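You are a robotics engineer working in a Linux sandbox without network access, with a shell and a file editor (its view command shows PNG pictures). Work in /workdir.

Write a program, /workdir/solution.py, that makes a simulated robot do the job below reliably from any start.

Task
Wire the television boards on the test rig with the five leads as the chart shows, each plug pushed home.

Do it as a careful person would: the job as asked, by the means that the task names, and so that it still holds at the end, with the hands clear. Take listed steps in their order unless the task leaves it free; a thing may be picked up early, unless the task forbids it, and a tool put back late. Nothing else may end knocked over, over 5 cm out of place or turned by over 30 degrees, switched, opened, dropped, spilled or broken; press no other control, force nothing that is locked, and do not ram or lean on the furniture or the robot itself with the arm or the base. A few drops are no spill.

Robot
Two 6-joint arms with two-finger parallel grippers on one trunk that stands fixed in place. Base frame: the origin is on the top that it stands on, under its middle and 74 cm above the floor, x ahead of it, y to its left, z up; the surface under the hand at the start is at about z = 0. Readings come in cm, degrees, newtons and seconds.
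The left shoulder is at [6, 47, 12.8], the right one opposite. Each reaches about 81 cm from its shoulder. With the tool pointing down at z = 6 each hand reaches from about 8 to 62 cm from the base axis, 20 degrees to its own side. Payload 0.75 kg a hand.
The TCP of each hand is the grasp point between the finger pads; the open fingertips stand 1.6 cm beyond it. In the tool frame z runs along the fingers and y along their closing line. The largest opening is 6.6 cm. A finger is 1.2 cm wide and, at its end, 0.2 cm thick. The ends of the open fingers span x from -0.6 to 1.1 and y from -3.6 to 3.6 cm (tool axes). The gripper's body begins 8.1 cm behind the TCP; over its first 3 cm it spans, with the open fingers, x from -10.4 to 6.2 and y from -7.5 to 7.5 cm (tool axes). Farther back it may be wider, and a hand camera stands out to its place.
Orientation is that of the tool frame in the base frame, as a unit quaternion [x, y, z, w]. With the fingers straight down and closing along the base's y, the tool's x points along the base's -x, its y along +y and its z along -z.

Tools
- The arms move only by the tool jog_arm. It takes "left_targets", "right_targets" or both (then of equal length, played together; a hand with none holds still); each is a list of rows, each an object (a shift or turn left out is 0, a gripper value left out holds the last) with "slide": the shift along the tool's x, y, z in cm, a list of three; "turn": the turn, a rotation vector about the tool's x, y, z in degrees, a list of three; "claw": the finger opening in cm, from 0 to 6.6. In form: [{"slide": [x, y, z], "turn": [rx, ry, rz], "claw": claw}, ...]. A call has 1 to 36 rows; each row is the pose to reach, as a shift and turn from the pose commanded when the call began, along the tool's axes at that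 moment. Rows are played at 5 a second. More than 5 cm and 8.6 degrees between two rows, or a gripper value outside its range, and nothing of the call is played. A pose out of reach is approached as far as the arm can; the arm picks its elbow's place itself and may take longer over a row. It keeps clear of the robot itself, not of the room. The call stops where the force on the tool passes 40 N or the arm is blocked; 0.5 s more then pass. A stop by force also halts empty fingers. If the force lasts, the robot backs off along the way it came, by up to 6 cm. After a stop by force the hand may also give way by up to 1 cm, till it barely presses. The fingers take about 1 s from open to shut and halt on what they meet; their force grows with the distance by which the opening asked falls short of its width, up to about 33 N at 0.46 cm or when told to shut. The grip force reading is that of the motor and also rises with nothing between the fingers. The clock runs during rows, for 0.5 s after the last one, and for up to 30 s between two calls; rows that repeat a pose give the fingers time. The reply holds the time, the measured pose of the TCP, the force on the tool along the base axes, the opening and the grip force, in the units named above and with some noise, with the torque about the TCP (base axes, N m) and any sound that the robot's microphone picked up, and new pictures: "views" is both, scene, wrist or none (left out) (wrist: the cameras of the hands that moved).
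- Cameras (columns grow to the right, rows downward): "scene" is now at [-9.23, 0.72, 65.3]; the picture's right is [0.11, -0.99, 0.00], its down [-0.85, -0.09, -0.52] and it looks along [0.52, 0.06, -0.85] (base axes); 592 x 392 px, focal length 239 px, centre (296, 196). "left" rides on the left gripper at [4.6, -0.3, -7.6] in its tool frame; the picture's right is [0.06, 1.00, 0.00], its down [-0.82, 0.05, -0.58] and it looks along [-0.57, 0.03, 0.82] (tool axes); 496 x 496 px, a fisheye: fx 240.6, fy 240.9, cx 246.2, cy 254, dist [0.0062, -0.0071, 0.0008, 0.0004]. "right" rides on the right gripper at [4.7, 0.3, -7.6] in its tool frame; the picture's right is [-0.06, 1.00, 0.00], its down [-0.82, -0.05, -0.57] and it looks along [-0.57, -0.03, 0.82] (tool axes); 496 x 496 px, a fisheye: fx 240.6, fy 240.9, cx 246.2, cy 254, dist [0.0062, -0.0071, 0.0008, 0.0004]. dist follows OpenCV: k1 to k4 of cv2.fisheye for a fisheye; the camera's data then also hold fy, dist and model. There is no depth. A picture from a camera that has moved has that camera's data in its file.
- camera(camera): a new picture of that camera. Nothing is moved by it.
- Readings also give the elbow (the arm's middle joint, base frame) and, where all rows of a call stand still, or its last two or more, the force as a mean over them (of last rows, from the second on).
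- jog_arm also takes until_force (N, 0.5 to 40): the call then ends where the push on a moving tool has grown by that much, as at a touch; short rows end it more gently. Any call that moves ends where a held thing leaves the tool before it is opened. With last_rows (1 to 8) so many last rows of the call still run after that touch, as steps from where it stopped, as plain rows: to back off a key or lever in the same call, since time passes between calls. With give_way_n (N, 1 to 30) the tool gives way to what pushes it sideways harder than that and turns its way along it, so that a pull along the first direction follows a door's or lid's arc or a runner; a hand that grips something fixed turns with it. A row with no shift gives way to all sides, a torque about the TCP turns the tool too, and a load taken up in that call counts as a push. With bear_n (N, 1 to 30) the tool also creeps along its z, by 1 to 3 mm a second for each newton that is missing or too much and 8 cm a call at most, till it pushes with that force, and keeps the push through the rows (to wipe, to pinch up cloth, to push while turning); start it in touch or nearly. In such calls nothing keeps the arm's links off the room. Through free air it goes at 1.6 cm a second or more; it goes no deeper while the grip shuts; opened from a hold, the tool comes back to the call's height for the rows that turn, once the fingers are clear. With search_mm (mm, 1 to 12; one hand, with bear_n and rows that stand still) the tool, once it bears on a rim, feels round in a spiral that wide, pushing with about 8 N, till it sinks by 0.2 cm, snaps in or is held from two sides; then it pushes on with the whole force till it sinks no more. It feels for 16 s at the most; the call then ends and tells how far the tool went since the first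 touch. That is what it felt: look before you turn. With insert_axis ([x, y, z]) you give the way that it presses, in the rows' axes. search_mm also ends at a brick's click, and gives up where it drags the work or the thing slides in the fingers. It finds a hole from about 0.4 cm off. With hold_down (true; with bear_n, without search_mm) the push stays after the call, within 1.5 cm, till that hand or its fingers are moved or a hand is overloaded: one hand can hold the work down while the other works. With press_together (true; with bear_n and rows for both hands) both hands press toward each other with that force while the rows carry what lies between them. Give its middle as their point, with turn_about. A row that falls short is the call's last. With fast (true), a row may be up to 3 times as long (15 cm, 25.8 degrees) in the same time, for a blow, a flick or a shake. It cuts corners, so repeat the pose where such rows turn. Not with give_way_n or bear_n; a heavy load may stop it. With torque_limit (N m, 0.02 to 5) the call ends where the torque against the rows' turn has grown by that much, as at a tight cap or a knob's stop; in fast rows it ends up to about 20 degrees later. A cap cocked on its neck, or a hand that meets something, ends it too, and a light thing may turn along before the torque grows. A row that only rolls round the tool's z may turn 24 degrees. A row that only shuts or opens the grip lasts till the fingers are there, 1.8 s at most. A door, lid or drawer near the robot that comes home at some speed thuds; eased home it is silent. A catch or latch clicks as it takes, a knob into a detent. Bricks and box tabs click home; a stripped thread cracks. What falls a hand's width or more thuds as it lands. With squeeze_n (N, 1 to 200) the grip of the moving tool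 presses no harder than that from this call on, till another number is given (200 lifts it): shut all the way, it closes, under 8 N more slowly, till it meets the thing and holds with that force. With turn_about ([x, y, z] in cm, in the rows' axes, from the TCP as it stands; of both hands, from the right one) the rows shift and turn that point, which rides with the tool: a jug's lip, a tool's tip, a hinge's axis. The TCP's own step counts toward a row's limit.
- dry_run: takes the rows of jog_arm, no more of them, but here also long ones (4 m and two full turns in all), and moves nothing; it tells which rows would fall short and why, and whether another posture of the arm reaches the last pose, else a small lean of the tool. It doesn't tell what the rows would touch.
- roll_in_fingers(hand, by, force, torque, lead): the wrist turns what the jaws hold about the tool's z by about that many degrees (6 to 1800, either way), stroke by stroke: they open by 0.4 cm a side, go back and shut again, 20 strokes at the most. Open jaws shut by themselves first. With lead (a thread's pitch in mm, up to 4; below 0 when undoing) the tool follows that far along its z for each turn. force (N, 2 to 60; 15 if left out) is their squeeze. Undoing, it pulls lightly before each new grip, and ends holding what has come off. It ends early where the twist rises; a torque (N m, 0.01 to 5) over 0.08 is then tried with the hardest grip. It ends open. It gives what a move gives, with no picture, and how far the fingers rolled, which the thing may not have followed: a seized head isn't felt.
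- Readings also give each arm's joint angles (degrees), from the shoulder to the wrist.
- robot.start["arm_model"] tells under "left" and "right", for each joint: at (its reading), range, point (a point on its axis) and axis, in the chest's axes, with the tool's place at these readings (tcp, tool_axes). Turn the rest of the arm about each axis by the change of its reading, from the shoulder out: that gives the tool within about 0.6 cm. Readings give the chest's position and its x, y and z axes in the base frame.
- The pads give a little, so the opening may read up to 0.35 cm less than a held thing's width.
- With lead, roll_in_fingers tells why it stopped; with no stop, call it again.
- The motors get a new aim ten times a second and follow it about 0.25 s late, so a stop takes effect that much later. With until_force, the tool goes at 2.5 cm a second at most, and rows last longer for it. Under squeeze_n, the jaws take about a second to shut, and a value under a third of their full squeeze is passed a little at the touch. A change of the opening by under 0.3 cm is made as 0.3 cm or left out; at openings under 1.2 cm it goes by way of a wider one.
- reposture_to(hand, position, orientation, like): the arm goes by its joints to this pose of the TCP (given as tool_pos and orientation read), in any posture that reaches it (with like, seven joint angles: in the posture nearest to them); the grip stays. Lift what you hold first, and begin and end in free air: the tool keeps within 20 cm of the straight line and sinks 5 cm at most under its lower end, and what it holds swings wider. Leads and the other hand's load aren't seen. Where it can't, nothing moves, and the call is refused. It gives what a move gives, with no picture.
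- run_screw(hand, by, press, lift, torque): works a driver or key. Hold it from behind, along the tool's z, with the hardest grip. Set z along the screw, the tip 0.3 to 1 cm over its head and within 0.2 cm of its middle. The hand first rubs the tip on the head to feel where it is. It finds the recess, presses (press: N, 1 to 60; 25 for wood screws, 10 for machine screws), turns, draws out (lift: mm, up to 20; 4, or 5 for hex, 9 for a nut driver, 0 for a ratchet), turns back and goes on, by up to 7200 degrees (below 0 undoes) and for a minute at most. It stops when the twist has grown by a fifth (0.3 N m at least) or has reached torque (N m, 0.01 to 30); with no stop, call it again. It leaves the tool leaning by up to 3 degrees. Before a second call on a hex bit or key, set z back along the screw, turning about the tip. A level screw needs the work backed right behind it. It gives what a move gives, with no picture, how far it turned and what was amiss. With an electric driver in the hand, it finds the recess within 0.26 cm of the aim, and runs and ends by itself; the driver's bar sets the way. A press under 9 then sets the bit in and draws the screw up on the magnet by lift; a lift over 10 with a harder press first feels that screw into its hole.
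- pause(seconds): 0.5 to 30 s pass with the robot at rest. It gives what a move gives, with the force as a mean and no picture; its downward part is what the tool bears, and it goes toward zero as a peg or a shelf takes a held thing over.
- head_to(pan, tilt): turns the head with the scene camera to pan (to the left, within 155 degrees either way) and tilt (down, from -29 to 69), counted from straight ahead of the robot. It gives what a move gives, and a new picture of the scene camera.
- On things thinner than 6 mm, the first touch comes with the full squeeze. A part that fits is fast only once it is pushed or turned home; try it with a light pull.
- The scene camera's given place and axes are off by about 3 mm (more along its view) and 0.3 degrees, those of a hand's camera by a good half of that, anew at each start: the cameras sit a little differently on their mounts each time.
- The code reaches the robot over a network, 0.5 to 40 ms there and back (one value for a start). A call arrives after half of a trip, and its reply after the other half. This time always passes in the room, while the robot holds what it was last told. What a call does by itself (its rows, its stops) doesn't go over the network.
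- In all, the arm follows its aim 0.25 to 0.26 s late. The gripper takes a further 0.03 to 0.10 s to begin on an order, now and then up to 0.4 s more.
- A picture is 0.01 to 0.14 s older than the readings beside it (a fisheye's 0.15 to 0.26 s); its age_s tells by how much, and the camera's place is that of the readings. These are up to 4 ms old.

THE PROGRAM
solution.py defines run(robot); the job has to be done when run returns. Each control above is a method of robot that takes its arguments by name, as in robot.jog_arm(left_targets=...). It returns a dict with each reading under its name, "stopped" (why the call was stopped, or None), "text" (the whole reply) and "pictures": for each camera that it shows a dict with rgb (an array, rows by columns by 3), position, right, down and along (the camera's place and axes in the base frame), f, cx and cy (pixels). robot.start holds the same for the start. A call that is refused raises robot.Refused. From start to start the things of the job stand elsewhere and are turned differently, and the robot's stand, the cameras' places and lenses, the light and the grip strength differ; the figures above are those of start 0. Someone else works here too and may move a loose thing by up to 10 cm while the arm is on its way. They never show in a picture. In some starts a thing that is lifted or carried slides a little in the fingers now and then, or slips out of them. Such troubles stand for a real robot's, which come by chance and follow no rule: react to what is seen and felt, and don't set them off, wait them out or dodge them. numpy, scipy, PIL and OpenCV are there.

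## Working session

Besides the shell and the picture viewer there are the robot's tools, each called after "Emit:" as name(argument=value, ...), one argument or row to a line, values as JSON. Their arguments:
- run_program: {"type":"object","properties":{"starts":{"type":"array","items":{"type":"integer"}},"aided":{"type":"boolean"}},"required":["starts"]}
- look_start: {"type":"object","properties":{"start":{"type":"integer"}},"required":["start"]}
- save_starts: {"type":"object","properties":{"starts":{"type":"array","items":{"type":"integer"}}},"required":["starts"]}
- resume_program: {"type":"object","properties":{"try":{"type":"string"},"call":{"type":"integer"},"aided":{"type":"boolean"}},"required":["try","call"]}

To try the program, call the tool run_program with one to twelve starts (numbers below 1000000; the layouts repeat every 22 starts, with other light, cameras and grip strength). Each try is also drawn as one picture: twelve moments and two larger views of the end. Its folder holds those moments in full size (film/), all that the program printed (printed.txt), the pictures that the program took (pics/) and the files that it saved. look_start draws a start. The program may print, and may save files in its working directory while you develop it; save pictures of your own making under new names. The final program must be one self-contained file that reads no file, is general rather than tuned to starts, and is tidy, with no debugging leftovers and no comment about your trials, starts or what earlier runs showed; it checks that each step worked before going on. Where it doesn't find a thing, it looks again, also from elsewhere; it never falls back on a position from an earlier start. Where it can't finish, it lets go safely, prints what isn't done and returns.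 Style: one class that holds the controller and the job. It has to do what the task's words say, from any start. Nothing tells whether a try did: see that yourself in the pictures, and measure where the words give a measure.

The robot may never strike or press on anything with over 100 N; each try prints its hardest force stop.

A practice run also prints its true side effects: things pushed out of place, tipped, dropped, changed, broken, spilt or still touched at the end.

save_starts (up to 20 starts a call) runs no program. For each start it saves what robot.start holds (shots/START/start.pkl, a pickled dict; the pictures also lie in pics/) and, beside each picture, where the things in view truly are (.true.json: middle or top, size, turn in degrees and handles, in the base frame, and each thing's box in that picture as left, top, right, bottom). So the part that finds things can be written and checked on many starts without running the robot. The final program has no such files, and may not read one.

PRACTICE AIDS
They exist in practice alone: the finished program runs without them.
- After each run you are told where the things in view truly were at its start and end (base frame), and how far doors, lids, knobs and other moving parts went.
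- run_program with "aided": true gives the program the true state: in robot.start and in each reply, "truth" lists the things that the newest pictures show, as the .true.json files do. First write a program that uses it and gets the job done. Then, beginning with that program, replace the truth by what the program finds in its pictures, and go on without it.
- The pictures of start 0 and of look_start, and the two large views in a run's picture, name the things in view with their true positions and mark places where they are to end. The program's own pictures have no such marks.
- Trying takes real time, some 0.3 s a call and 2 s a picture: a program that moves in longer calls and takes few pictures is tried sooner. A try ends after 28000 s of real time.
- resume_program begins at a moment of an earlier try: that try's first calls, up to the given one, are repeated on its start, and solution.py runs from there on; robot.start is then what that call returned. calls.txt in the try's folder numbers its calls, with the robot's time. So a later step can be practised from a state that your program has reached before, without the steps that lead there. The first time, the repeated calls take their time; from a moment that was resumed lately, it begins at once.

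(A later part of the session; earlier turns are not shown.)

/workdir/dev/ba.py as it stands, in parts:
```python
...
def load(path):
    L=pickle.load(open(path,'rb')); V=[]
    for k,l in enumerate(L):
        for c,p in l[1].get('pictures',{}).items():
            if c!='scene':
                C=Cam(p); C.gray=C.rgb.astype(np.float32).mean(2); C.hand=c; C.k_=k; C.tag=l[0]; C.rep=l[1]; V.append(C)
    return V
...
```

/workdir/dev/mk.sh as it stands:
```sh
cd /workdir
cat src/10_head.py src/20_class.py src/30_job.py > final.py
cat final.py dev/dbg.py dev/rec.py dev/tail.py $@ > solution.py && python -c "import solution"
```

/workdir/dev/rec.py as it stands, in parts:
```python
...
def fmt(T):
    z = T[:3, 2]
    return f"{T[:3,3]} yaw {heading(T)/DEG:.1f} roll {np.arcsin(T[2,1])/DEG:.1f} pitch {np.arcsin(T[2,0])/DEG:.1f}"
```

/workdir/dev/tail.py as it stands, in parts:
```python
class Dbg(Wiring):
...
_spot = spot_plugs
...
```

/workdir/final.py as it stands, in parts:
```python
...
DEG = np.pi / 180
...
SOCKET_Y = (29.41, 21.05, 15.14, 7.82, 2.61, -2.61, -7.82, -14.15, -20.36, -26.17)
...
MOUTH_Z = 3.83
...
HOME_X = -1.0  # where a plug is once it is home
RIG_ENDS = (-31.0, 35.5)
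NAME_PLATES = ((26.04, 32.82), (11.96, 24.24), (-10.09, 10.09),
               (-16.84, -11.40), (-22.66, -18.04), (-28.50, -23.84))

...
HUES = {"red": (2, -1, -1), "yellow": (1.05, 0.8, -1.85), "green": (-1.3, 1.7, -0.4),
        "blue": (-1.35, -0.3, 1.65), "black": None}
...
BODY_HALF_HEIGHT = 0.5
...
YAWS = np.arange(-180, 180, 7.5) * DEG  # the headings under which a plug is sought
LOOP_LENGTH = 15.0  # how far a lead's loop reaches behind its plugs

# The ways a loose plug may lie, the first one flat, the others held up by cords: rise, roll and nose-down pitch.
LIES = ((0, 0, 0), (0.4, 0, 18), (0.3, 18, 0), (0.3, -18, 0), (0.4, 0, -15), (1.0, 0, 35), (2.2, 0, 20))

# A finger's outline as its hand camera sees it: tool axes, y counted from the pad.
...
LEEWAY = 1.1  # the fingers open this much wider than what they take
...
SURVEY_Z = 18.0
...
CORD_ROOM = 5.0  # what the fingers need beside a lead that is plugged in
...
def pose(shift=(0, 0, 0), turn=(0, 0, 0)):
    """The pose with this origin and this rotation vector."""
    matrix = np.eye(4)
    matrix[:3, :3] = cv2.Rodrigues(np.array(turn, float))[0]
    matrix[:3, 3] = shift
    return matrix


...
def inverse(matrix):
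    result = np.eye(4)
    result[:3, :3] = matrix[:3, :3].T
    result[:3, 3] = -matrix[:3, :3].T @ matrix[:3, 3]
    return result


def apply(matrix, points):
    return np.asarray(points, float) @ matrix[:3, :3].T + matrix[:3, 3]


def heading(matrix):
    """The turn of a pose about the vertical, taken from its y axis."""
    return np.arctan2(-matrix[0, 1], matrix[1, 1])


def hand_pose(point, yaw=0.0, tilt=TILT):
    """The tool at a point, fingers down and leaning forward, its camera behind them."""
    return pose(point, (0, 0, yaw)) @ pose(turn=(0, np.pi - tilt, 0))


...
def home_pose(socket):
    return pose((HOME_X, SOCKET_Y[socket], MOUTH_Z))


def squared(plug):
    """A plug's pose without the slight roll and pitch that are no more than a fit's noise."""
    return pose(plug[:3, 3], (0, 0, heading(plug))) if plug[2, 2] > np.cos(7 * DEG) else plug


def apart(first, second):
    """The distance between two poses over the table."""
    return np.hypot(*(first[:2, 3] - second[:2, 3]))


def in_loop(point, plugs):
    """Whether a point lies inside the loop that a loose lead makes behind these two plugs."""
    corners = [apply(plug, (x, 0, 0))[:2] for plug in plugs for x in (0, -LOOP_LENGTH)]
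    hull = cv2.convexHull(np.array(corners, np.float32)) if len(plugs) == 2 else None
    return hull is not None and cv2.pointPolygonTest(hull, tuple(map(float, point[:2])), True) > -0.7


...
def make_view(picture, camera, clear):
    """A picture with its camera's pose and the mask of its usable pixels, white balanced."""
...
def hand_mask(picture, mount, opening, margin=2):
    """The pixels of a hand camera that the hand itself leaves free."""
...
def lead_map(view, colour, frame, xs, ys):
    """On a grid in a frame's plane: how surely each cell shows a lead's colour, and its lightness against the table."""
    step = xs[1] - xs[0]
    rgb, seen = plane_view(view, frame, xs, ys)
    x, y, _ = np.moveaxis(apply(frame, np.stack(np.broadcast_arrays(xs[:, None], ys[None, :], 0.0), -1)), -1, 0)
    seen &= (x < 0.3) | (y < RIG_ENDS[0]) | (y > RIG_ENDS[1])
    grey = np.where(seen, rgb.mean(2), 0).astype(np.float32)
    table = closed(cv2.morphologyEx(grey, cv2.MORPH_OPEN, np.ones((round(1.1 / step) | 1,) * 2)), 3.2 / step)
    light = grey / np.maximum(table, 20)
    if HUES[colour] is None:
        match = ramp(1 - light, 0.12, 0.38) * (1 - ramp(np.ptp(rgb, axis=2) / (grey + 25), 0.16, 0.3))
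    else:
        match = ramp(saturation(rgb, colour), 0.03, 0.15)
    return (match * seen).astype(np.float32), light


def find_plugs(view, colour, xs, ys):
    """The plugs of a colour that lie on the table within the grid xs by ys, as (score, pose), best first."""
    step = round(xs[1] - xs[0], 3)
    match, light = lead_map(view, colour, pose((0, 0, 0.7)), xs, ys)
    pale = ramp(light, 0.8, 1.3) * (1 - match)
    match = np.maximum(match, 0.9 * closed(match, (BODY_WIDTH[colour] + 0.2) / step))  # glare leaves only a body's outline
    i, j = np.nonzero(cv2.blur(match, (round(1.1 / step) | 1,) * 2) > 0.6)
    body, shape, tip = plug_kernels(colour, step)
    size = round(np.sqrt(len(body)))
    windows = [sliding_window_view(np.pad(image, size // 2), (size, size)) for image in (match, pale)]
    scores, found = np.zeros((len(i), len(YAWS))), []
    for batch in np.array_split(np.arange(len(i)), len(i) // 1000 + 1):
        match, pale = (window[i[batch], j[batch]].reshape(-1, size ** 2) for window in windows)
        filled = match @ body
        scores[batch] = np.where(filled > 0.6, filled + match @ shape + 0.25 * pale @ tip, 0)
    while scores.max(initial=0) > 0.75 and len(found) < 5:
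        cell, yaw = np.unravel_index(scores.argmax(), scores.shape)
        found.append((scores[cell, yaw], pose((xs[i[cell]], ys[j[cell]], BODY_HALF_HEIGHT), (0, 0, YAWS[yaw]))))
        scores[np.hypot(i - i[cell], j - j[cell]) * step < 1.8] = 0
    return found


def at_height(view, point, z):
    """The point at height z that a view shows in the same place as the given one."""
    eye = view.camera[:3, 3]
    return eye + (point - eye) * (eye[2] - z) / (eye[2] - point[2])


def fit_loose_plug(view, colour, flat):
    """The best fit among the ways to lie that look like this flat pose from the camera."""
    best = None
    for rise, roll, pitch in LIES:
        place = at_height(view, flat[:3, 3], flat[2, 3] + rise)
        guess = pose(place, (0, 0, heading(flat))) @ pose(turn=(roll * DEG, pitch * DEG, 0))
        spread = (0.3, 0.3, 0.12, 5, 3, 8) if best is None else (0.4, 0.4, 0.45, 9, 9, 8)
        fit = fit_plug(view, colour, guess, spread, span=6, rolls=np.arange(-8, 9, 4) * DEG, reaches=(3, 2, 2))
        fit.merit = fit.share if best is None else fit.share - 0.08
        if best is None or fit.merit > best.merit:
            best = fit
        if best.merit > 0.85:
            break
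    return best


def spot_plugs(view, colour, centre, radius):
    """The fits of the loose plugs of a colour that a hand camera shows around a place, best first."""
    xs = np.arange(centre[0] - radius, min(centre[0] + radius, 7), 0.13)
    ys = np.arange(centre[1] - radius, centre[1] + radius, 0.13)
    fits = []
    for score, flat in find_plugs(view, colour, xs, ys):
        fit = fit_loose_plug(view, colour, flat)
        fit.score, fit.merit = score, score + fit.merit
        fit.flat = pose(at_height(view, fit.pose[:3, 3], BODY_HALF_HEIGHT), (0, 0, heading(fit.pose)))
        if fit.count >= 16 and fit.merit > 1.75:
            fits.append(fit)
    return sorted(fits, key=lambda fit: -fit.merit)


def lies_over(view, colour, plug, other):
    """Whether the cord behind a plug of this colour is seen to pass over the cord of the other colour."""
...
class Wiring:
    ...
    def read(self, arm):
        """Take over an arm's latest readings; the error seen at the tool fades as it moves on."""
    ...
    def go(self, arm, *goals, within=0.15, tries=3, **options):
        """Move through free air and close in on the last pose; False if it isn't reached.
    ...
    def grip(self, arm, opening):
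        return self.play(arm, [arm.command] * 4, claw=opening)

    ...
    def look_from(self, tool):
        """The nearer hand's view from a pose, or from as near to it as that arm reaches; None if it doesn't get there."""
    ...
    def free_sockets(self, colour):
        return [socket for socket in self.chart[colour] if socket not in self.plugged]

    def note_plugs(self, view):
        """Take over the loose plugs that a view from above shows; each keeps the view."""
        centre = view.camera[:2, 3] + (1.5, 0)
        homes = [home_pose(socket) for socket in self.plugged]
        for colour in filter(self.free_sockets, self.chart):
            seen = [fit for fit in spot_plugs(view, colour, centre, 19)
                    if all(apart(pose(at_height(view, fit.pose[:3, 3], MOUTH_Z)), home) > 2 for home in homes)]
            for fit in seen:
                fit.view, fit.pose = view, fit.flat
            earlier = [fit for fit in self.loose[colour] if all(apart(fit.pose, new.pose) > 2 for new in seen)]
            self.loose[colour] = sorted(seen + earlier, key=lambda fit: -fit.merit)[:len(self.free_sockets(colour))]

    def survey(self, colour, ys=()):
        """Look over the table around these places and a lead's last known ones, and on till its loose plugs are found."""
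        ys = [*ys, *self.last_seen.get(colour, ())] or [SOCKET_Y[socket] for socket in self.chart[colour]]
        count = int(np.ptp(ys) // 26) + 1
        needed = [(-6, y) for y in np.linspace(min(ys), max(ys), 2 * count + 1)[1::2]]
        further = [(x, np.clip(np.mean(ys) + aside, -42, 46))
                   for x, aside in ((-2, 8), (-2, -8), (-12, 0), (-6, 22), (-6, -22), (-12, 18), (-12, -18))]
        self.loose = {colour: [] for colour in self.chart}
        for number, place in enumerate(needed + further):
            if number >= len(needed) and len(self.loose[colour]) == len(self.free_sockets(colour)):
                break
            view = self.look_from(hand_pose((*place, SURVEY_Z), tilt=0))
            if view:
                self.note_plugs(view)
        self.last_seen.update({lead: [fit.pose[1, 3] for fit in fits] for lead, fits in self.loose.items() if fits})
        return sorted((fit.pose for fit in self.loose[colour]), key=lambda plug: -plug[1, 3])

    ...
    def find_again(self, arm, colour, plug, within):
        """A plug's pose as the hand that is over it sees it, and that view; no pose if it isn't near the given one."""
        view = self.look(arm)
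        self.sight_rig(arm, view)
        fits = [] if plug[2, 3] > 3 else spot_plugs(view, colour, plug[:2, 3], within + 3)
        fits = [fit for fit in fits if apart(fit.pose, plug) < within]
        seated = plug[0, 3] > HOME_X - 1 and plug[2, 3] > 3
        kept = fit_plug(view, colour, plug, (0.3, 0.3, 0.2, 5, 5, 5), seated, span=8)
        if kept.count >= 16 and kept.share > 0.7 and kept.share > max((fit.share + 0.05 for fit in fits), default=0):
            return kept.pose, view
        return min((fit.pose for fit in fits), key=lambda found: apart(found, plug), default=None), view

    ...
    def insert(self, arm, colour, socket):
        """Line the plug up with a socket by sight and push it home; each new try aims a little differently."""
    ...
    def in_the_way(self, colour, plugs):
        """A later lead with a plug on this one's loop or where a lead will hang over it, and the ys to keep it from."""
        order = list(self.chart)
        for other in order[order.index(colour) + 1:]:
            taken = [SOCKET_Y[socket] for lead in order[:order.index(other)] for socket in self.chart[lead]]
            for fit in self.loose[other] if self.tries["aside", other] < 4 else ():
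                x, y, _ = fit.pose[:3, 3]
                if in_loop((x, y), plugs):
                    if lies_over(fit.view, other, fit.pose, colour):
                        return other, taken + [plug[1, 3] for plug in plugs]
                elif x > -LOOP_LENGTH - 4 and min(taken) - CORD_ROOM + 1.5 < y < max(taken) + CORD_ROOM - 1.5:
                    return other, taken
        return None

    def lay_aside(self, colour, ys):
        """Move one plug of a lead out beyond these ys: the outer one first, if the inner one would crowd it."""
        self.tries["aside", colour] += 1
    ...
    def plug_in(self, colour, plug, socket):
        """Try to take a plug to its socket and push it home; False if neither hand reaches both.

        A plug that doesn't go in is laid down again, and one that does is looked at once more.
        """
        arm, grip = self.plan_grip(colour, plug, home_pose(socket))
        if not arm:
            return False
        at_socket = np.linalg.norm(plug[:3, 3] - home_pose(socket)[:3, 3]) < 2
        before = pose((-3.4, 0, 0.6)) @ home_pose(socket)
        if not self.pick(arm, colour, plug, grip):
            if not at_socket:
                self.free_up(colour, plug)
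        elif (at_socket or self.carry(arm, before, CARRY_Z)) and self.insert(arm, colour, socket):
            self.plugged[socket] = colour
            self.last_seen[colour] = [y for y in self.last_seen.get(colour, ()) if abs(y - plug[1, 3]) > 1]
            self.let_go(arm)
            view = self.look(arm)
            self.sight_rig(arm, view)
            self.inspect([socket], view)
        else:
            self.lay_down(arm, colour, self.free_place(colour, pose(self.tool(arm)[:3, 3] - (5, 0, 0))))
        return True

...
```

View /workdir/dev/v/a.png

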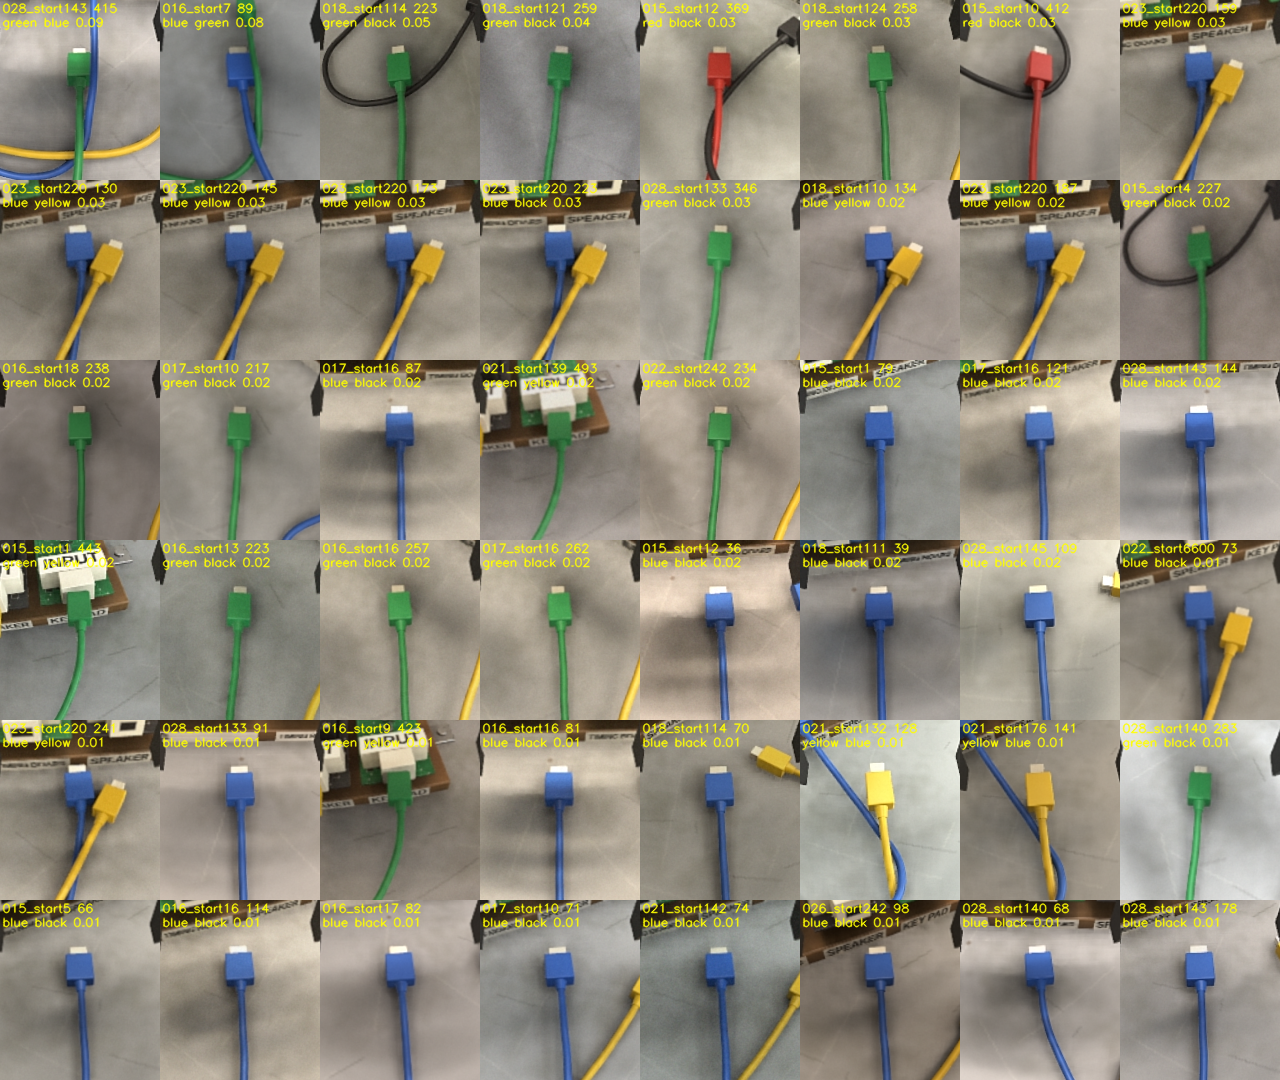

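```bash
cd /workdir && cp -r src dev/src_029 && python - <<'EOF'
import re
p='src/10_head.py'; s=open(p).read()
def rep(a,b):
    global s
    assert s.count(a)==1,(s.count(a),a); s=s.replace(a,b)
rep('''RIG_ENDS = (-31.0, 35.5)
''','''RIG_ENDS = (-31.0, 35.5)
RIG_TOP = 4.65  # the height of the sockets' tops
''')
rep('''# The ways a loose plug may lie, the first one flat, the others held up by cords: rise, roll and nose-down pitch.
LIES = ((0, 0, 0), (0.4, 0, 18), (0.3, 18, 0), (0.3, -18, 0), (0.4, 0, -15), (1.0, 0, 35), (2.2, 0, 20))
''','''# The ways a loose plug may lie on the table or up on the rig, flat or held by cords: rise, roll and nose-down pitch.
LIES = {0: ((0, 0, 0), (0.4, 0, 18), (0.3, 18, 0), (0.3, -18, 0), (0.4, 0, -15), (1.0, 0, 35), (2.2, 0, 20)),
        RIG_TOP: ((0, 0, 0), (0, 0, -18), (-0.3, 0, 18), (-0.2, 18, 0), (-0.2, -18, 0), (-1.3, 0, 0), (-1.3, 0, -20))}
''')
rep('''    x, y, _ = np.moveaxis(apply(frame, np.stack(np.broadcast_arrays(xs[:, None], ys[None, :], 0.0), -1)), -1, 0)
    seen &= (x < 0.3) | (y < RIG_ENDS[0]) | (y > RIG_ENDS[1])
''','''    x, y, z = np.moveaxis(apply(frame, np.stack(np.broadcast_arrays(xs[:, None], ys[None, :], 0.0), -1)), -1, 0)
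    seen &= (x < 0.3) | (y < RIG_ENDS[0]) | (y > RIG_ENDS[1]) | (z > RIG_TOP)
''')
rep('''def find_plugs(view, colour, xs, ys):
    """The plugs of a colour that lie on the table within the grid xs by ys, as (score, pose), best first."""
    step = round(xs[1] - xs[0], 3)
    match, light = lead_map(view, colour, pose((0, 0, 0.7)), xs, ys)
''','''def find_plugs(view, colour, xs, ys, level=0):
    """The plugs of a colour that lie at a level within the grid xs by ys, as (score, pose), best first."""
    step = round(xs[1] - xs[0], 3)
    match, light = lead_map(view, colour, pose((0, 0, level + 0.7)), xs, ys)
''')
rep('''        found.append((scores[cell, yaw], pose((xs[i[cell]], ys[j[cell]], BODY_HALF_HEIGHT), (0, 0, YAWS[yaw]))))
''','''        found.append((scores[cell, yaw], pose((xs[i[cell]], ys[j[cell]], level + BODY_HALF_HEIGHT), (0, 0, YAWS[yaw]))))
''')
rep('''def fit_loose_plug(view, colour, flat):
    """The best fit among the ways to lie that look like this flat pose from the camera."""
    best = None
    for rise, roll, pitch in LIES:
''','''def fit_loose_plug(view, colour, flat, lies):
    """The best fit among the ways to lie that look like this flat pose from the camera."""
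    best = None
    for rise, roll, pitch in lies:
''')
rep('''def spot_plugs(view, colour, centre, radius):
    """The fits of the loose plugs of a colour that a hand camera shows around a place, best first."""
''','''def spot_plugs(view, colour, centre, radius, level=0):
    """The fits of the plugs of a colour that a hand camera shows around a place, on the table or the rig, best first."""
''')
rep('''    for score, flat in find_plugs(view, colour, xs, ys):
        fit = fit_loose_plug(view, colour, flat)
''','''    for score, flat in find_plugs(view, colour, xs, ys, level):
        fit = fit_loose_plug(view, colour, flat, LIES[level])
''')
open(p,'w').write(s)
p='dev/tail.py'; s=open(p).read()
rep('''def spot_plugs(view, colour, centre, radius):
    r = _spot(view, colour, centre, radius)
    for f in r: W.p('spot', colour''','''def spot_plugs(view, colour, centre, radius, level=0):
    r = _spot(view, colour, centre, radius, level)
    for f in r: W.p('HIGH' if level else 'spot', colour''')
open(p,'w').write(s)
EOF
sh dev/mk.sh; cat > dev/t_top.py <<'EOF'
import sys,pickle,glob,re,os,time; sys.path.insert(0,'.'); sys.path.insert(0,'dev')
exec(open('final.py').read()); exec(open('dev/dbg.py').read()); exec(open('dev/rec.py').read())
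os.system('cat final.py dev/dbg.py dev/rec.py dev/tail.py > /tmp/solution.py'); sys.path.insert(0,'/tmp'); import solution
from mont import mont
ims=[]; n=0; t0=time.time(); seatedhit=0
for d in sys.argv[1:]:
    log,shots,_,_=pickle.load(open(d+'/log.pkl','rb'))
    for sh in [s for s in shots if s['tag']=='survey'][::3]:
        P=log[sh['call']][2]['pictures'][sh['hand']]
        v=make_view(P,sh['camera'],hand_mask(P,sh['mount'],sh['opening'])); n+=1
        for c in HUES:
            for f in spot_plugs(v,c,(0,v.camera[1,3]),19,RIG_TOP):
                own=[k for k,cc in sh['plugged'].items() if cc==c and apart(pose(at_height(v,f.pose[:3,3],MOUTH_Z)),home_pose(k))<1]
                if own: seatedhit+=1; continue
                print(d[5:],sh['call'],c,round(f.score,2),f.count,round(f.share,2),fmt(f.pose))
    del log
print(n,seatedhit,time.time()-t0)
EOF
python dev/t_top.py runs/028_start133 runs/028_start135 runs/026_start198 runs/016_start13 2>&1 | tail -70
```

```text
028_start133 417 black 1.47 42 0.86 [-8.8  20.33  3.87] yaw -37.0 roll 14.4 pitch -22.2
028_start133 514 red 1.57 46 0.96 [-10.21  37.23   3.62] yaw -34.5 roll 16.0 pitch 29.6
028_start133 514 red 1.55 49 0.96 [-13.27  32.5    2.91] yaw -33.5 roll 2.5 pitch 26.0
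028_start135 10 yellow 1.53 32 0.73 [-11.52 -19.73   4.33] yaw -30.7 roll -15.1 pitch -10.4
028_start135 10 yellow 1.2 26 0.79 [-14.51 -28.14   5.2 ] yaw -36.9 roll -6.8 pitch -2.3
028_start135 10 green 1.48 29 0.66 [-7.79 -5.2   4.17] yaw 8.1 roll 12.7 pitch -14.1
028_start135 10 blue 1.5 49 0.89 [ -9.71 -14.37   2.89] yaw 15.5 roll -13.2 pitch -15.5
028_start135 10 blue 1.47 39 0.8 [-11.04  -8.96   2.73] yaw 16.5 roll -3.6 pitch -8.9
028_start135 71 yellow 1.5 48 0.84 [-11.59 -20.52   3.24] yaw -32.4 roll -15.2 pitch -14.1
028_start135 71 yellow 1.53 28 0.64 [-14.51 -28.65   4.83] yaw -31.0 roll -34.8 pitch -7.9
028_start135 71 green 1.52 34 0.77 [-7.76 -0.51  4.63] yaw 24.5 roll 31.8 pitch -6.6
028_start135 71 blue 1.52 32 0.62 [ -6.02 -16.46   3.12] yaw -29.5 roll -0.5 pitch -4.8
028_start135 71 blue 1.06 20 0.69 [0.09 3.44 5.16] yaw -89.8 roll 9.8 pitch 0.9
028_start135 133 yellow 1.51 50 0.85 [-14.54 -30.45   4.14] yaw -52.5 roll -17.4 pitch -19.8
028_start135 133 yellow 1.51 31 0.65 [ -8.49 -14.15   4.28] yaw 3.2 roll 22.0 pitch -10.9
028_start135 133 green 1.31 23 0.52 [  7.15 -16.51   4.18] yaw 18.6 roll 8.3 pitch 15.5
028_start135 209 green 1.53 26 0.6 [-7.88 -1.33  4.83] yaw 26.5 roll 10.9 pitch -10.5
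028_start135 240 red 1.5 40 0.8 [-13.92  20.13   4.69] yaw -2.3 roll -31.9 pitch -3.6
028_start135 240 red 1.19 18 0.72 [-0.02 17.23  5.04] yaw 90.4 roll -19.2 pitch -3.0
028_start135 240 green 1.43 42 0.81 [-10.36   3.19   3.16] yaw 57.4 roll 13.7 pitch 9.3
028_start135 240 black 1.51 41 0.87 [-5.42 17.19  4.83] yaw 6.1 roll -35.1 pitch 2.7
028_start135 240 black 1.42 43 0.9 [-6.4  22.33  5.06] yaw 7.4 roll -28.9 pitch 1.8
028_start135 341 red 1.29 46 0.81 [-14.04  19.79   4.74] yaw 0.7 roll -28.9 pitch -6.3
028_start135 341 green 1.49 33 0.75 [-6.44  1.55  4.47] yaw 47.5 roll -14.8 pitch -13.4
028_start135 341 black 1.51 40 0.85 [-5.54 16.83  4.83] yaw 6.6 roll -33.3 pitch 2.8
028_start135 432 red 1.55 59 0.94 [-14.01  22.05   3.42] yaw -8.7 roll 17.0 pitch 27.9
028_start135 432 red 1.55 38 0.76 [-13.42  27.12   4.77] yaw -0.7 roll -37.8 pitch -3.5
028_start135 432 black 1.52 40 0.83 [-6.4  24.28  4.7 ] yaw 8.5 roll -38.8 pitch 1.2
028_start135 432 black 1.48 42 0.86 [-4.93 19.33  2.98] yaw 11.2 roll 10.6 pitch -3.9
028_start135 491 red 1.52 39 0.81 [-11.12  18.12   3.17] yaw -47.7 roll -4.7 pitch 16.2
028_start135 491 red 1.53 30 0.64 [-7.39 33.85  4.37] yaw 30.7 roll 16.1 pitch -4.2
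028_start135 491 black 1.41 42 0.84 [-5.92 25.28  2.72] yaw 48.1 roll 3.2 pitch -0.4
028_start135 551 red 1.52 35 0.78 [-11.1   20.93   4.32] yaw 3.6 roll -6.7 pitch -16.0
028_start135 551 red 1.5 38 0.76 [-11.56  29.71   2.99] yaw 20.5 roll 12.6 pitch 6.6
026_start198 10 yellow 1.54 40 0.83 [ -6.22 -24.03   3.44] yaw -23.6 roll -8.0 pitch -0.6
026_start198 10 yellow 1.52 24 0.55 [-10.62 -31.47   5.13] yaw -19.4 roll 4.8 pitch -0.6
026_start198 10 green 1.47 41 0.85 [-11.83  -6.81   3.54] yaw -18.1 roll 3.3 pitch 8.0
026_start198 10 blue 1.48 42 0.93 [ -7.78 -12.89   2.57] yaw 32.8 roll -6.3 pitch 3.1
026_start198 10 blue 1.51 37 0.76 [ -5.44 -17.89   3.39] yaw 31.1 roll 6.0 pitch -3.0
026_start198 73 yellow 1.52 33 0.75 [-11.48 -29.64   4.8 ] yaw -52.3 roll 0.9 pitch 0.6
026_start198 73 yellow 1.51 33 0.75 [ -6.12 -20.34   3.11] yaw -43.2 roll -2.3 pitch -7.7
026_start198 73 green 1.52 27 0.54 [-12.04  -1.48   5.13] yaw 16.1 roll -8.1 pitch -0.6
026_start198 73 blue 1.52 46 0.71 [ -3.8  -18.76   3.03] yaw -14.9 roll -2.6 pitch -1.3
026_start198 130 yellow 1.49 32 0.73 [ -6.05 -18.33   4.37] yaw -43.6 roll -2.4 pitch -12.6
026_start198 130 yellow 1.52 30 0.7 [-12.93 -25.4    4.78] yaw -51.9 roll -28.3 pitch -3.8
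026_start198 130 green 1.54 38 0.76 [-7.33  7.65  4.88] yaw -15.1 roll -30.9 pitch -3.5
026_start198 130 green 1.51 48 0.79 [-12.14   0.28   4.39] yaw 15.8 roll 25.4 pitch -7.6
016_start13 10 yellow 1.51 32 0.71 [-12.18 -22.66   2.74] yaw 28.3 roll -4.9 pitch 16.0
016_start13 10 yellow 1.48 36 0.59 [ -8.58 -30.85   4.68] yaw 12.6 roll 16.0 pitch -7.7
016_start13 10 green 1.48 39 0.81 [-9.16 -6.51  3.4 ] yaw -3.2 roll 10.5 pitch 10.5
016_start13 10 blue 1.49 37 0.82 [ -7.   -12.47   2.86] yaw -23.5 roll 7.0 pitch 3.7
016_start13 10 blue 1.47 43 0.64 [ -9.54 -17.56   5.13] yaw -22.6 roll -7.3 pitch -3.4
016_start13 10 blue 1.09 23 0.74 [ 0.31 -0.99  4.94] yaw -90.3 roll 15.1 pitch 2.1
016_start13 69 yellow 1.51 33 0.82 [-12.42 -22.5    4.25] yaw 25.5 roll -23.6 pitch -14.8
016_start13 69 yellow 1.51 31 0.62 [ -8.85 -31.1    4.84] yaw 14.4 roll 34.7 pitch -4.6
016_start13 69 green 1.54 31 0.7 [-9.09 -0.97  4.58] yaw 23.0 roll 30.5 pitch -7.5
016_start13 69 green 1.2 43 0.68 [  4.42 -24.05   3.91] yaw -177.4 roll 17.8 pitch 1.9
016_start13 69 blue 1.5 44 0.98 [ -9.   -18.43   2.42] yaw -50.7 roll 1.5 pitch -4.9
016_start13 69 black 1.07 39 0.8 [  8.08 -17.83   4.01] yaw 0.4 roll -7.9 pitch 7.5
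016_start13 145 yellow 1.47 51 0.8 [-10.28 -23.49   3.21] yaw -58.1 roll 3.0 pitch 6.0
016_start13 145 blue 0.93 21 1.0 [  0.91 -10.4    4.03] yaw -88.1 roll -5.1 pitch 46.5
016_start13 219 yellow 1.23 30 0.67 [-0.67 22.72  4.29] yaw 75.4 roll -11.6 pitch -18.9
016_start13 219 green 1.46 50 0.78 [-9.93  2.64  2.97] yaw 55.8 roll -8.2 pitch 4.5
016_start13 219 black 1.5 40 0.73 [-12.93  21.13   5.13] yaw 10.6 roll -9.5 pitch -1.4
016_start13 219 black 1.46 41 0.84 [-12.39  16.79   3.23] yaw 7.4 roll 21.1 pitch -15.7
016_start13 332 red 1.57 34 0.85 [-4.17 34.05  3.88] yaw -30.7 roll 10.2 pitch 5.0
016_start13 332 red 1.24 19 1.0 [-1.44 38.27  4.98] yaw -31.9 roll -35.0 pitch 0.5
016_start13 332 red 1.08 31 0.7 [-0.59 23.76  5.13] yaw -87.2 roll -2.7 pitch 1.3
016_start13 332 yellow 1.19 27 0.73 [-0.81 13.34  5.14] yaw -78.2 roll 4.1 pitch 1.0
25 30 81.32923030853271
```

```bash
cd /workdir && cat dev/x8.py; python - <<'EOF'
p='src/30_job.py'; s=open(p).read()
def rep(a,b):
    global s
    assert s.count(a)==1,(s.count(a),a); s=s.replace(a,b)
rep('''    def survey(self, colour, ys=()):
''','''    def note_stray(self, colour, views):
        """Take over the best fit that the views give of a further plug up on the rig or in the air before it."""
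        known = [fit.pose for fit in self.loose[colour]]
        known += [home_pose(socket) for socket in self.chart[colour] if socket in self.plugged]
        seen = [fit for view in views for fit in spot_plugs(view, colour, (-8, view.camera[1, 3]), 11, RIG_TOP)
                if fit.score > 1.25 and not any(shows_as(view, fit.pose, plug) for plug in known)]
        self.loose[colour] += sorted(seen, key=lambda fit: -fit.merit)[:1]

    def survey(self, colour, ys=()):
''')
rep('''            seen = [fit for fit in spot_plugs(view, colour, centre, 19)
                    if all(apart(pose(at_height(view, fit.pose[:3, 3], MOUTH_Z)), home) > 2 for home in homes)]
            for fit in seen:
                fit.view, fit.pose = view, fit.flat
''','''            seen = [fit for fit in spot_plugs(view, colour, centre, 19)
                    if not any(shows_as(view, fit.pose, home) for home in homes)]
            for fit in seen:
                fit.pose = pose(at_height(view, fit.pose[:3, 3], BODY_HALF_HEIGHT), (0, 0, heading(fit.pose)))
''')
rep('''        """Take over the loose plugs that a view from above shows; each keeps the view."""
''','''        """Take over the loose plugs that a view from above shows, as if they lay flat on the table."""
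''')
rep('''        self.loose = {colour: [] for colour in self.chart}
        for number, place in enumerate(needed + further):
            if number >= len(needed) and len(self.loose[colour]) == len(self.free_sockets(colour)):
                break
            view = self.look_from(hand_pose((*place, SURVEY_Z), tilt=0))
            if view:
                self.note_plugs(view)
''','''        self.loose, views = {colour: [] for colour in self.chart}, []
        for number, place in enumerate(needed + further):
            if number >= len(needed) and len(self.loose[colour]) == len(self.free_sockets(colour)):
                break
            view = self.look_from(hand_pose((*place, SURVEY_Z), tilt=0))
            if view:
                views.append(view)
                self.note_plugs(view)
        if len(self.loose[colour]) < len(self.free_sockets(colour)):
            self.note_stray(colour, views)
''')
rep('''        fits = [] if plug[2, 3] > 3 else spot_plugs(view, colour, plug[:2, 3], within + 3)
        fits = [fit for fit in fits if apart(fit.pose, plug) < within]
        seated = plug[0, 3] > HOME_X - 1 and plug[2, 3] > 3
''','''        seated = any(in_socket(plug, socket) for socket in self.chart[colour])
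        fits = [] if seated else spot_plugs(view, colour, plug[:2, 3], within + 3, RIG_TOP if plug[2, 3] > 3 else 0)
        fits = [fit for fit in fits if apart(fit.pose, plug) < within]
''')
rep('''        at_socket = np.linalg.norm(plug[:3, 3] - home_pose(socket)[:3, 3]) < 2
''','''        at_socket = in_socket(plug, socket)
''')
rep('''                x, y, _ = fit.pose[:3, 3]
                if in_loop((x, y), plugs):
                    if lies_over(fit.view, other, fit.pose, colour):
                        return other, taken + [plug[1, 3] for plug in plugs]
                elif x > -LOOP_LENGTH - 4 and min(taken) - CORD_ROOM + 1.5 < y < max(taken) + CORD_ROOM - 1.5:
                    return other, taken
        return None
''','''                x, y, _ = fit.pose[:3, 3]
                beside_cord = any(apart(fit.pose @ pose((-6, 0, 0)), plug) < 4 for plug in plugs)
                span = [SOCKET_Y[socket] for socket in self.chart[colour]] if beside_cord else taken
                if in_loop((x, y), plugs):
                    if lies_over(fit.view, other, fit.pose, colour):
                        return other, taken + [plug[1, 3] for plug in plugs]
                elif x > -LOOP_LENGTH - 4 and min(span) - CORD_ROOM + 1.5 < y < max(span) + CORD_ROOM - 1.5:
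                    return other, taken
        return None
''')
rep('''        """A later lead with a plug on this one's loop or where a lead will hang over it, and the ys to keep it from."""
''','''        """A later lead with a plug on this one's loop or where a lead will hang over it, and the ys to keep it from.

        Moving a plug would drape its cord over a plug that lies beside that cord, so this waits if it can.
        """
''')
open(p,'w').write(s)
p='src/10_head.py'; s=open(p).read()
rep('''        fit.score, fit.merit = score, score + fit.merit
        fit.flat = pose(at_height(view, fit.pose[:3, 3], BODY_HALF_HEIGHT), (0, 0, heading(fit.pose)))
''','''        fit.view, fit.score, fit.merit = view, score, score + fit.merit
''')
rep('''def fit_loose_plug(''','''def shows_as(view, plug, other):
    """Whether a view shows two plugs in the same place."""
    return apart(pose(at_height(view, plug[:3, 3], other[2, 3])), other) < 2


def fit_loose_plug(''')
rep('''def squared(plug):''','''def in_socket(plug, socket):
    """Whether a plug hangs in a socket, home or not."""
    return (np.abs(plug[:3, 3] - home_pose(socket)[:3, 3]) < (1.2, 0.6, 0.6)).all()


def squared(plug):''')
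open(p,'w').write(s)
EOF
cat > dev/x9.py <<'EOF'
# harness: drops plugs on the rig's top
import random
_carry = Dbg.carry
def _c(s, arm, goal, height):
    r = _carry(s, arm, goal, height)
    if not hasattr(s, 'rnd'): s.rnd = random.Random(int(abs(s.to_rig[0, 3]) * 1e4)); s.drops = 0; s.just = False
    if r and s.stack[-1] == 'plug_in' and s.drops < 4 and not s.just and s.rnd.random() < 0.6:
        s.drops += 1; s.just = True
        y = goal[1, 3] + s.rnd.uniform(-2.5, 2.5) + (s.rnd.choice((-5, 5)) if s.plugged and s.rnd.random() < 0.4 else 0)
        place = pose((s.rnd.uniform(-0.5, 1.8), np.clip(y, -27, 30), 5.6), (0, 0, s.rnd.uniform(-20, 20) * DEG))
        s.p('DROP ON RIG', fmt(place))
        s.go(arm, pose((-4, place[1, 3], 6.5)) @ inverse(arm.held), pose((0, 0, 0.9)) @ place @ inverse(arm.held), place @ inverse(arm.held), pace=1.2)
        s.grip(arm, arm.held_width + LEEWAY)
        return False
    s.just = False
    return r
Dbg.carry = _c
EOF
sh dev/mk.sh dev/x9.py; awk 'length > 124 {print FILENAME": "FNR": "length}' final.py
```

```text
# harness: let plugs fall at random moments
_go = Dbg.go
def _go2(s, arm, *g, **k):
    if not hasattr(s, 'rng'): s.rng = np.random.default_rng(int(s.R.log[0][2]['pictures']['scene']['rgb'].sum())); s.drops = 0
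    top = s.stack[-1]
    if arm.held is not None and s.holds(arm) and s.drops < 6 and s.rng.random() < {'carry': 0.16, 'insert': 0.09}.get(top, 0):
        s.drops += 1
        _go(s, arm, between(s.tool(arm), g[0], s.rng.random()), within=1, pace=1.5)
        s.p('DROP at', (s.tool(arm) @ arm.held)[:3, 3])
        Wiring.grip(s, arm, arm.held_width + 0.8); s.move(arm, s.tool(arm) @ pose((0, 0, -1.5))); Wiring.grip(s, arm, 0.0)
        arm.halted = True
        return False
    return _go(s, arm, *g, **k)
Dbg.go = _go2
```

Emit:
run_program(
  starts=[161,147,156],
  aided=true,
)

```text
start 161: the program ran to its end; ended at 1008 s after 761 calls; force stops 0; side effects: none; picture: runs/031_start161/film.png
truly, at the start (base frame, cm): red lead middle [27.3, 35.8, 0.3]; red plug middle [36.0, 34.2, 0.5], turned -121.0 degrees; red plug middle [32.6, 28.7, 0.5], turned -121.0 degrees; black lead middle [22.7, 18.7, 0.3]; black plug middle [30.6, 22.8, 0.5], turned -84.0 degrees; black plug middle [31.2, 16.3, 0.5], turned -84.0 degrees; blue lead middle [20.5, -13.9, 0.4]; blue plug middle [25.9, -6.9, 0.5], turned -60.0 degrees; blue plug middle [29.3, -12.6, 0.5], turned -60.0 degrees; yellow lead middle [17.2, -28.1, 0.3]; yellow plug middle [22.6, -18.8, 0.5], turned -63.0 degrees; yellow plug middle [27.8, -29.0, 0.5], turned -63.0 degrees; green lead middle [20.0, -1.2, 0.2]; green plug middle [26.0, 10.8, 0.5], turned -69.0 degrees; green plug middle [32.5, -6.0, 0.5], turned -69.0 degrees; wiring chart middle [59.9, -16.4, 11.5], turned -92.0 degrees
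truly, at the end (base frame, cm): red lead middle [27.9, 19.9, 2.8]; red plug middle [35.9, 24.0, 3.9], turned -90.0 degrees; red plug middle [36.0, 15.7, 4.0], turned -90.0 degrees; black lead middle [27.8, 6.2, 3.0]; black plug middle [36.0, 9.8, 4.0], turned -90.0 degrees; black plug middle [35.9, 2.5, 4.0], turned -90.0 degrees; blue lead middle [28.4, -16.4, 1.8]; blue plug middle [36.4, -16.2, 3.5], turned -114.0 degrees; blue plug middle [35.9, -19.4, 4.0], turned -90.0 degrees; yellow lead middle [27.6, -16.7, 2.3]; yellow plug middle [35.9, -8.0, 4.0], turned -89.0 degrees; yellow plug middle [35.9, -25.6, 3.9], turned -90.0 degrees; green lead middle [28.1, -17.1, 2.9]; green plug middle [35.9, -2.7, 4.0], turned -89.0 degrees; green plug middle [35.9, -31.4, 4.0], turned -90.0 degrees; wiring chart middle [59.9, -16.4, 11.5], turned -92.0 degrees
02 -0.02  0.03] yaw -1.1 roll -0.8 pitch 0.2
[753]  rig right ok 165 0.95 [-0.06 -0.02 -0.12] [-0.03  0.31  0.17] at [ -2.58 -17.29   9.95]
[753]  seated 7 home 43 0.86 [-0.02 -0.03  0.03] yaw 1.5 roll 1.7 pitch -0.0
[753]  seated 8 home 27 0.73 [-0.06 -0.03 -0.01] yaw -1.9 roll -0.9 pitch 1.7
[758]  rig right ok 121 0.95 [-0.03 -0.06 -0.15] [-0.26  0.22 -0.02] at [ -2.58 -29.24   9.89]
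[758]  seated 9 home 38 0.83 [-0.   -0.02  0.01] yaw 1.8 roll 1.6 pitch -0.9
Not done: blue plug in socket 7

start 147: the program ran to its end; ended at 1401 s after 1004 calls; force stops 0; side effects: none; picture: runs/031_start147/film.png
truly, at the start (base frame, cm): red lead middle [20.4, 31.1, 0.3]; red plug middle [29.0, 29.3, 0.5], turned -123.0 degrees; red plug middle [25.4, 23.9, 0.5], turned -123.0 degrees; black lead middle [25.2, 18.3, 0.3]; black plug middle [33.5, 21.4, 0.5], turned -91.0 degrees; black plug middle [33.5, 14.9, 0.5], turned -91.0 degrees; blue lead middle [20.7, -16.9, 0.3]; blue plug middle [28.9, -13.5, 0.5], turned -89.0 degrees; blue plug middle [29.0, -20.0, 0.5], turned -89.0 degrees; yellow lead middle [17.7, -28.1, 0.3]; yellow plug middle [28.3, -26.5, 0.5], turned -114.0 degrees; yellow plug middle [23.7, -37.0, 0.5], turned -114.0 degrees; green lead middle [20.0, 0.2, 0.2]; green plug middle [29.1, 9.9, 0.5], turned -86.0 degrees; green plug middle [30.5, -8.0, 0.5], turned -86.0 degrees; wiring chart middle [59.4, -1.8, 11.5], turned -91.0 degrees
truly, at the end (base frame, cm): red lead middle [27.8, 19.9, 3.3]; red plug middle [35.9, 24.0, 4.0], turned -90.0 degrees; red plug middle [35.9, 15.7, 4.0], turned -90.0 degrees; black lead middle [28.4, 5.5, 1.8]; black plug middle [36.5, 5.7, 3.4], turned -115.0 degrees; black plug middle [35.9, 2.5, 4.0], turned -90.0 degrees; blue lead middle [27.9, -16.2, 2.5]; blue plug middle [35.9, -13.1, 4.0], turned -90.0 degrees; blue plug middle [35.9, -19.4, 4.0], turned -90.0 degrees; yellow lead middle [27.6, -16.8, 2.6]; yellow plug middle [35.9, -8.0, 4.0], turned -89.0 degrees; yellow plug middle [35.9, -25.6, 4.0], turned -91.0 degrees; green lead middle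 [28.1, -17.1, 3.0]; green plug middle [35.9, -2.7, 4.0], turned -90.0 degrees; green plug middle [35.9, -31.4, 4.0], turned -91.0 degrees
0.02 -0.1 ] [-0.05  0.19  0.16] at [ -2.45 -10.85   9.93]
[996]  seated 6 home 39 0.78 [ 0.   -0.04  0.02] yaw 0.8 roll 2.2 pitch -0.8
[996]  seated 7 home 30 0.83 [ 0.06 -0.06 -0.03] yaw 0.2 roll 1.2 pitch -2.4
[1001]  rig right ok 140 0.96 [ 0.01 -0.01 -0.12] [-0.13  0.42  0.14] at [ -2.43 -23.33  10.18]
[1001]  seated 8 home 39 0.85 [ 0.02 -0.02  0.01] yaw 1.2 roll 1.8 pitch -0.9
[1001]  seated 9 home 34 0.79 [ 0.01 -0.02 -0.  ] yaw -2.4 roll -1.0 pitch -1.2
Not done: black plug in socket 3

start 156: the program ran to its end; ended at 1022 s after 768 calls; force stops 5, the hardest at 51 N; side effects: none; picture: runs/031_start156/film.png
truly, at the start (base frame, cm): red lead middle [25.9, 30.9, 0.3]; red plug middle [34.8, 31.4, 0.5], turned -108.0 degrees; red plug middle [32.7, 25.2, 0.5], turned -108.0 degrees; black lead middle [18.7, 20.4, 0.3]; black plug middle [27.5, 21.5, 0.5], turned -105.0 degrees; black plug middle [25.9, 15.2, 0.5], turned -105.0 degrees; blue lead middle [24.6, -21.4, 0.3]; blue plug middle [32.6, -17.6, 0.5], turned -86.0 degrees; blue plug middle [33.1, -24.0, 0.5], turned -86.0 degrees; yellow lead middle [23.8, -34.6, 0.3]; yellow plug middle [31.8, -27.4, 0.5], turned -80.0 degrees; yellow plug middle [33.7, -38.8, 0.5], turned -80.0 degrees; green lead middle [18.1, -5.3, 0.2]; green plug middle [24.4, 6.4, 0.5], turned -70.0 degrees; green plug middle [30.4, -10.5, 0.5], turned -70.0 degrees; wiring chart middle [59.3, 1.1, 11.5], turned -89.0 degrees
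truly, at the end (base frame, cm): red lead middle [27.8, 19.9, 3.0]; red plug middle [35.9, 24.0, 4.0], turned -90.0 degrees; red plug middle [35.9, 15.7, 3.9], turned -90.0 degrees; black lead middle [27.8, 6.2, 2.9]; black plug middle [36.0, 9.8, 4.0], turned -90.0 degrees; black plug middle [36.0, 2.5, 4.0], turned -90.0 degrees; blue lead middle [27.9, -16.2, 2.6]; blue plug middle [35.9, -13.1, 4.0], turned -90.0 degrees; blue plug middle [35.9, -19.5, 4.0], turned -90.0 degrees; yellow lead middle [27.6, -16.8, 2.6]; yellow plug middle [35.9, -7.9, 4.0], turned -90.0 degrees; yellow plug middle [35.9, -25.6, 4.0], turned -90.0 degrees; green lead middle [28.3, -17.1, 2.2]; green plug middle [35.9, -2.8, 3.9], turned -89.0 degrees; green plug middle [35.9, -31.4, 4.0], turned -90.0 degrees
.   -0.04 -0.01] yaw 0.6 roll 0.8 pitch -0.4
[760]  rig right ok 142 0.97 [-0.07 -0.01 -0.08] [-0.07 -0.05 -0.03] at [ -2.67 -17.29   9.92]
[760]  seated 7 home 44 0.88 [ 0.01 -0.03  0.01] yaw 1.2 roll 2.1 pitch -2.0
[760]  seated 8 home 33 1.0 [-0.02 -0.05 -0.01] yaw -1.6 roll -0.4 pitch 0.5
[765]  rig right ok 104 0.95 [-0.05 -0.07 -0.12] [-0.12  0.09  0.17] at [ -2.31 -29.2   10.  ]
[765]  seated 9 home 39 0.85 [-0.02 -0.02  0.02] yaw 1.6 roll 1.9 pitch -1.6
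All five leads are plugged home.
```

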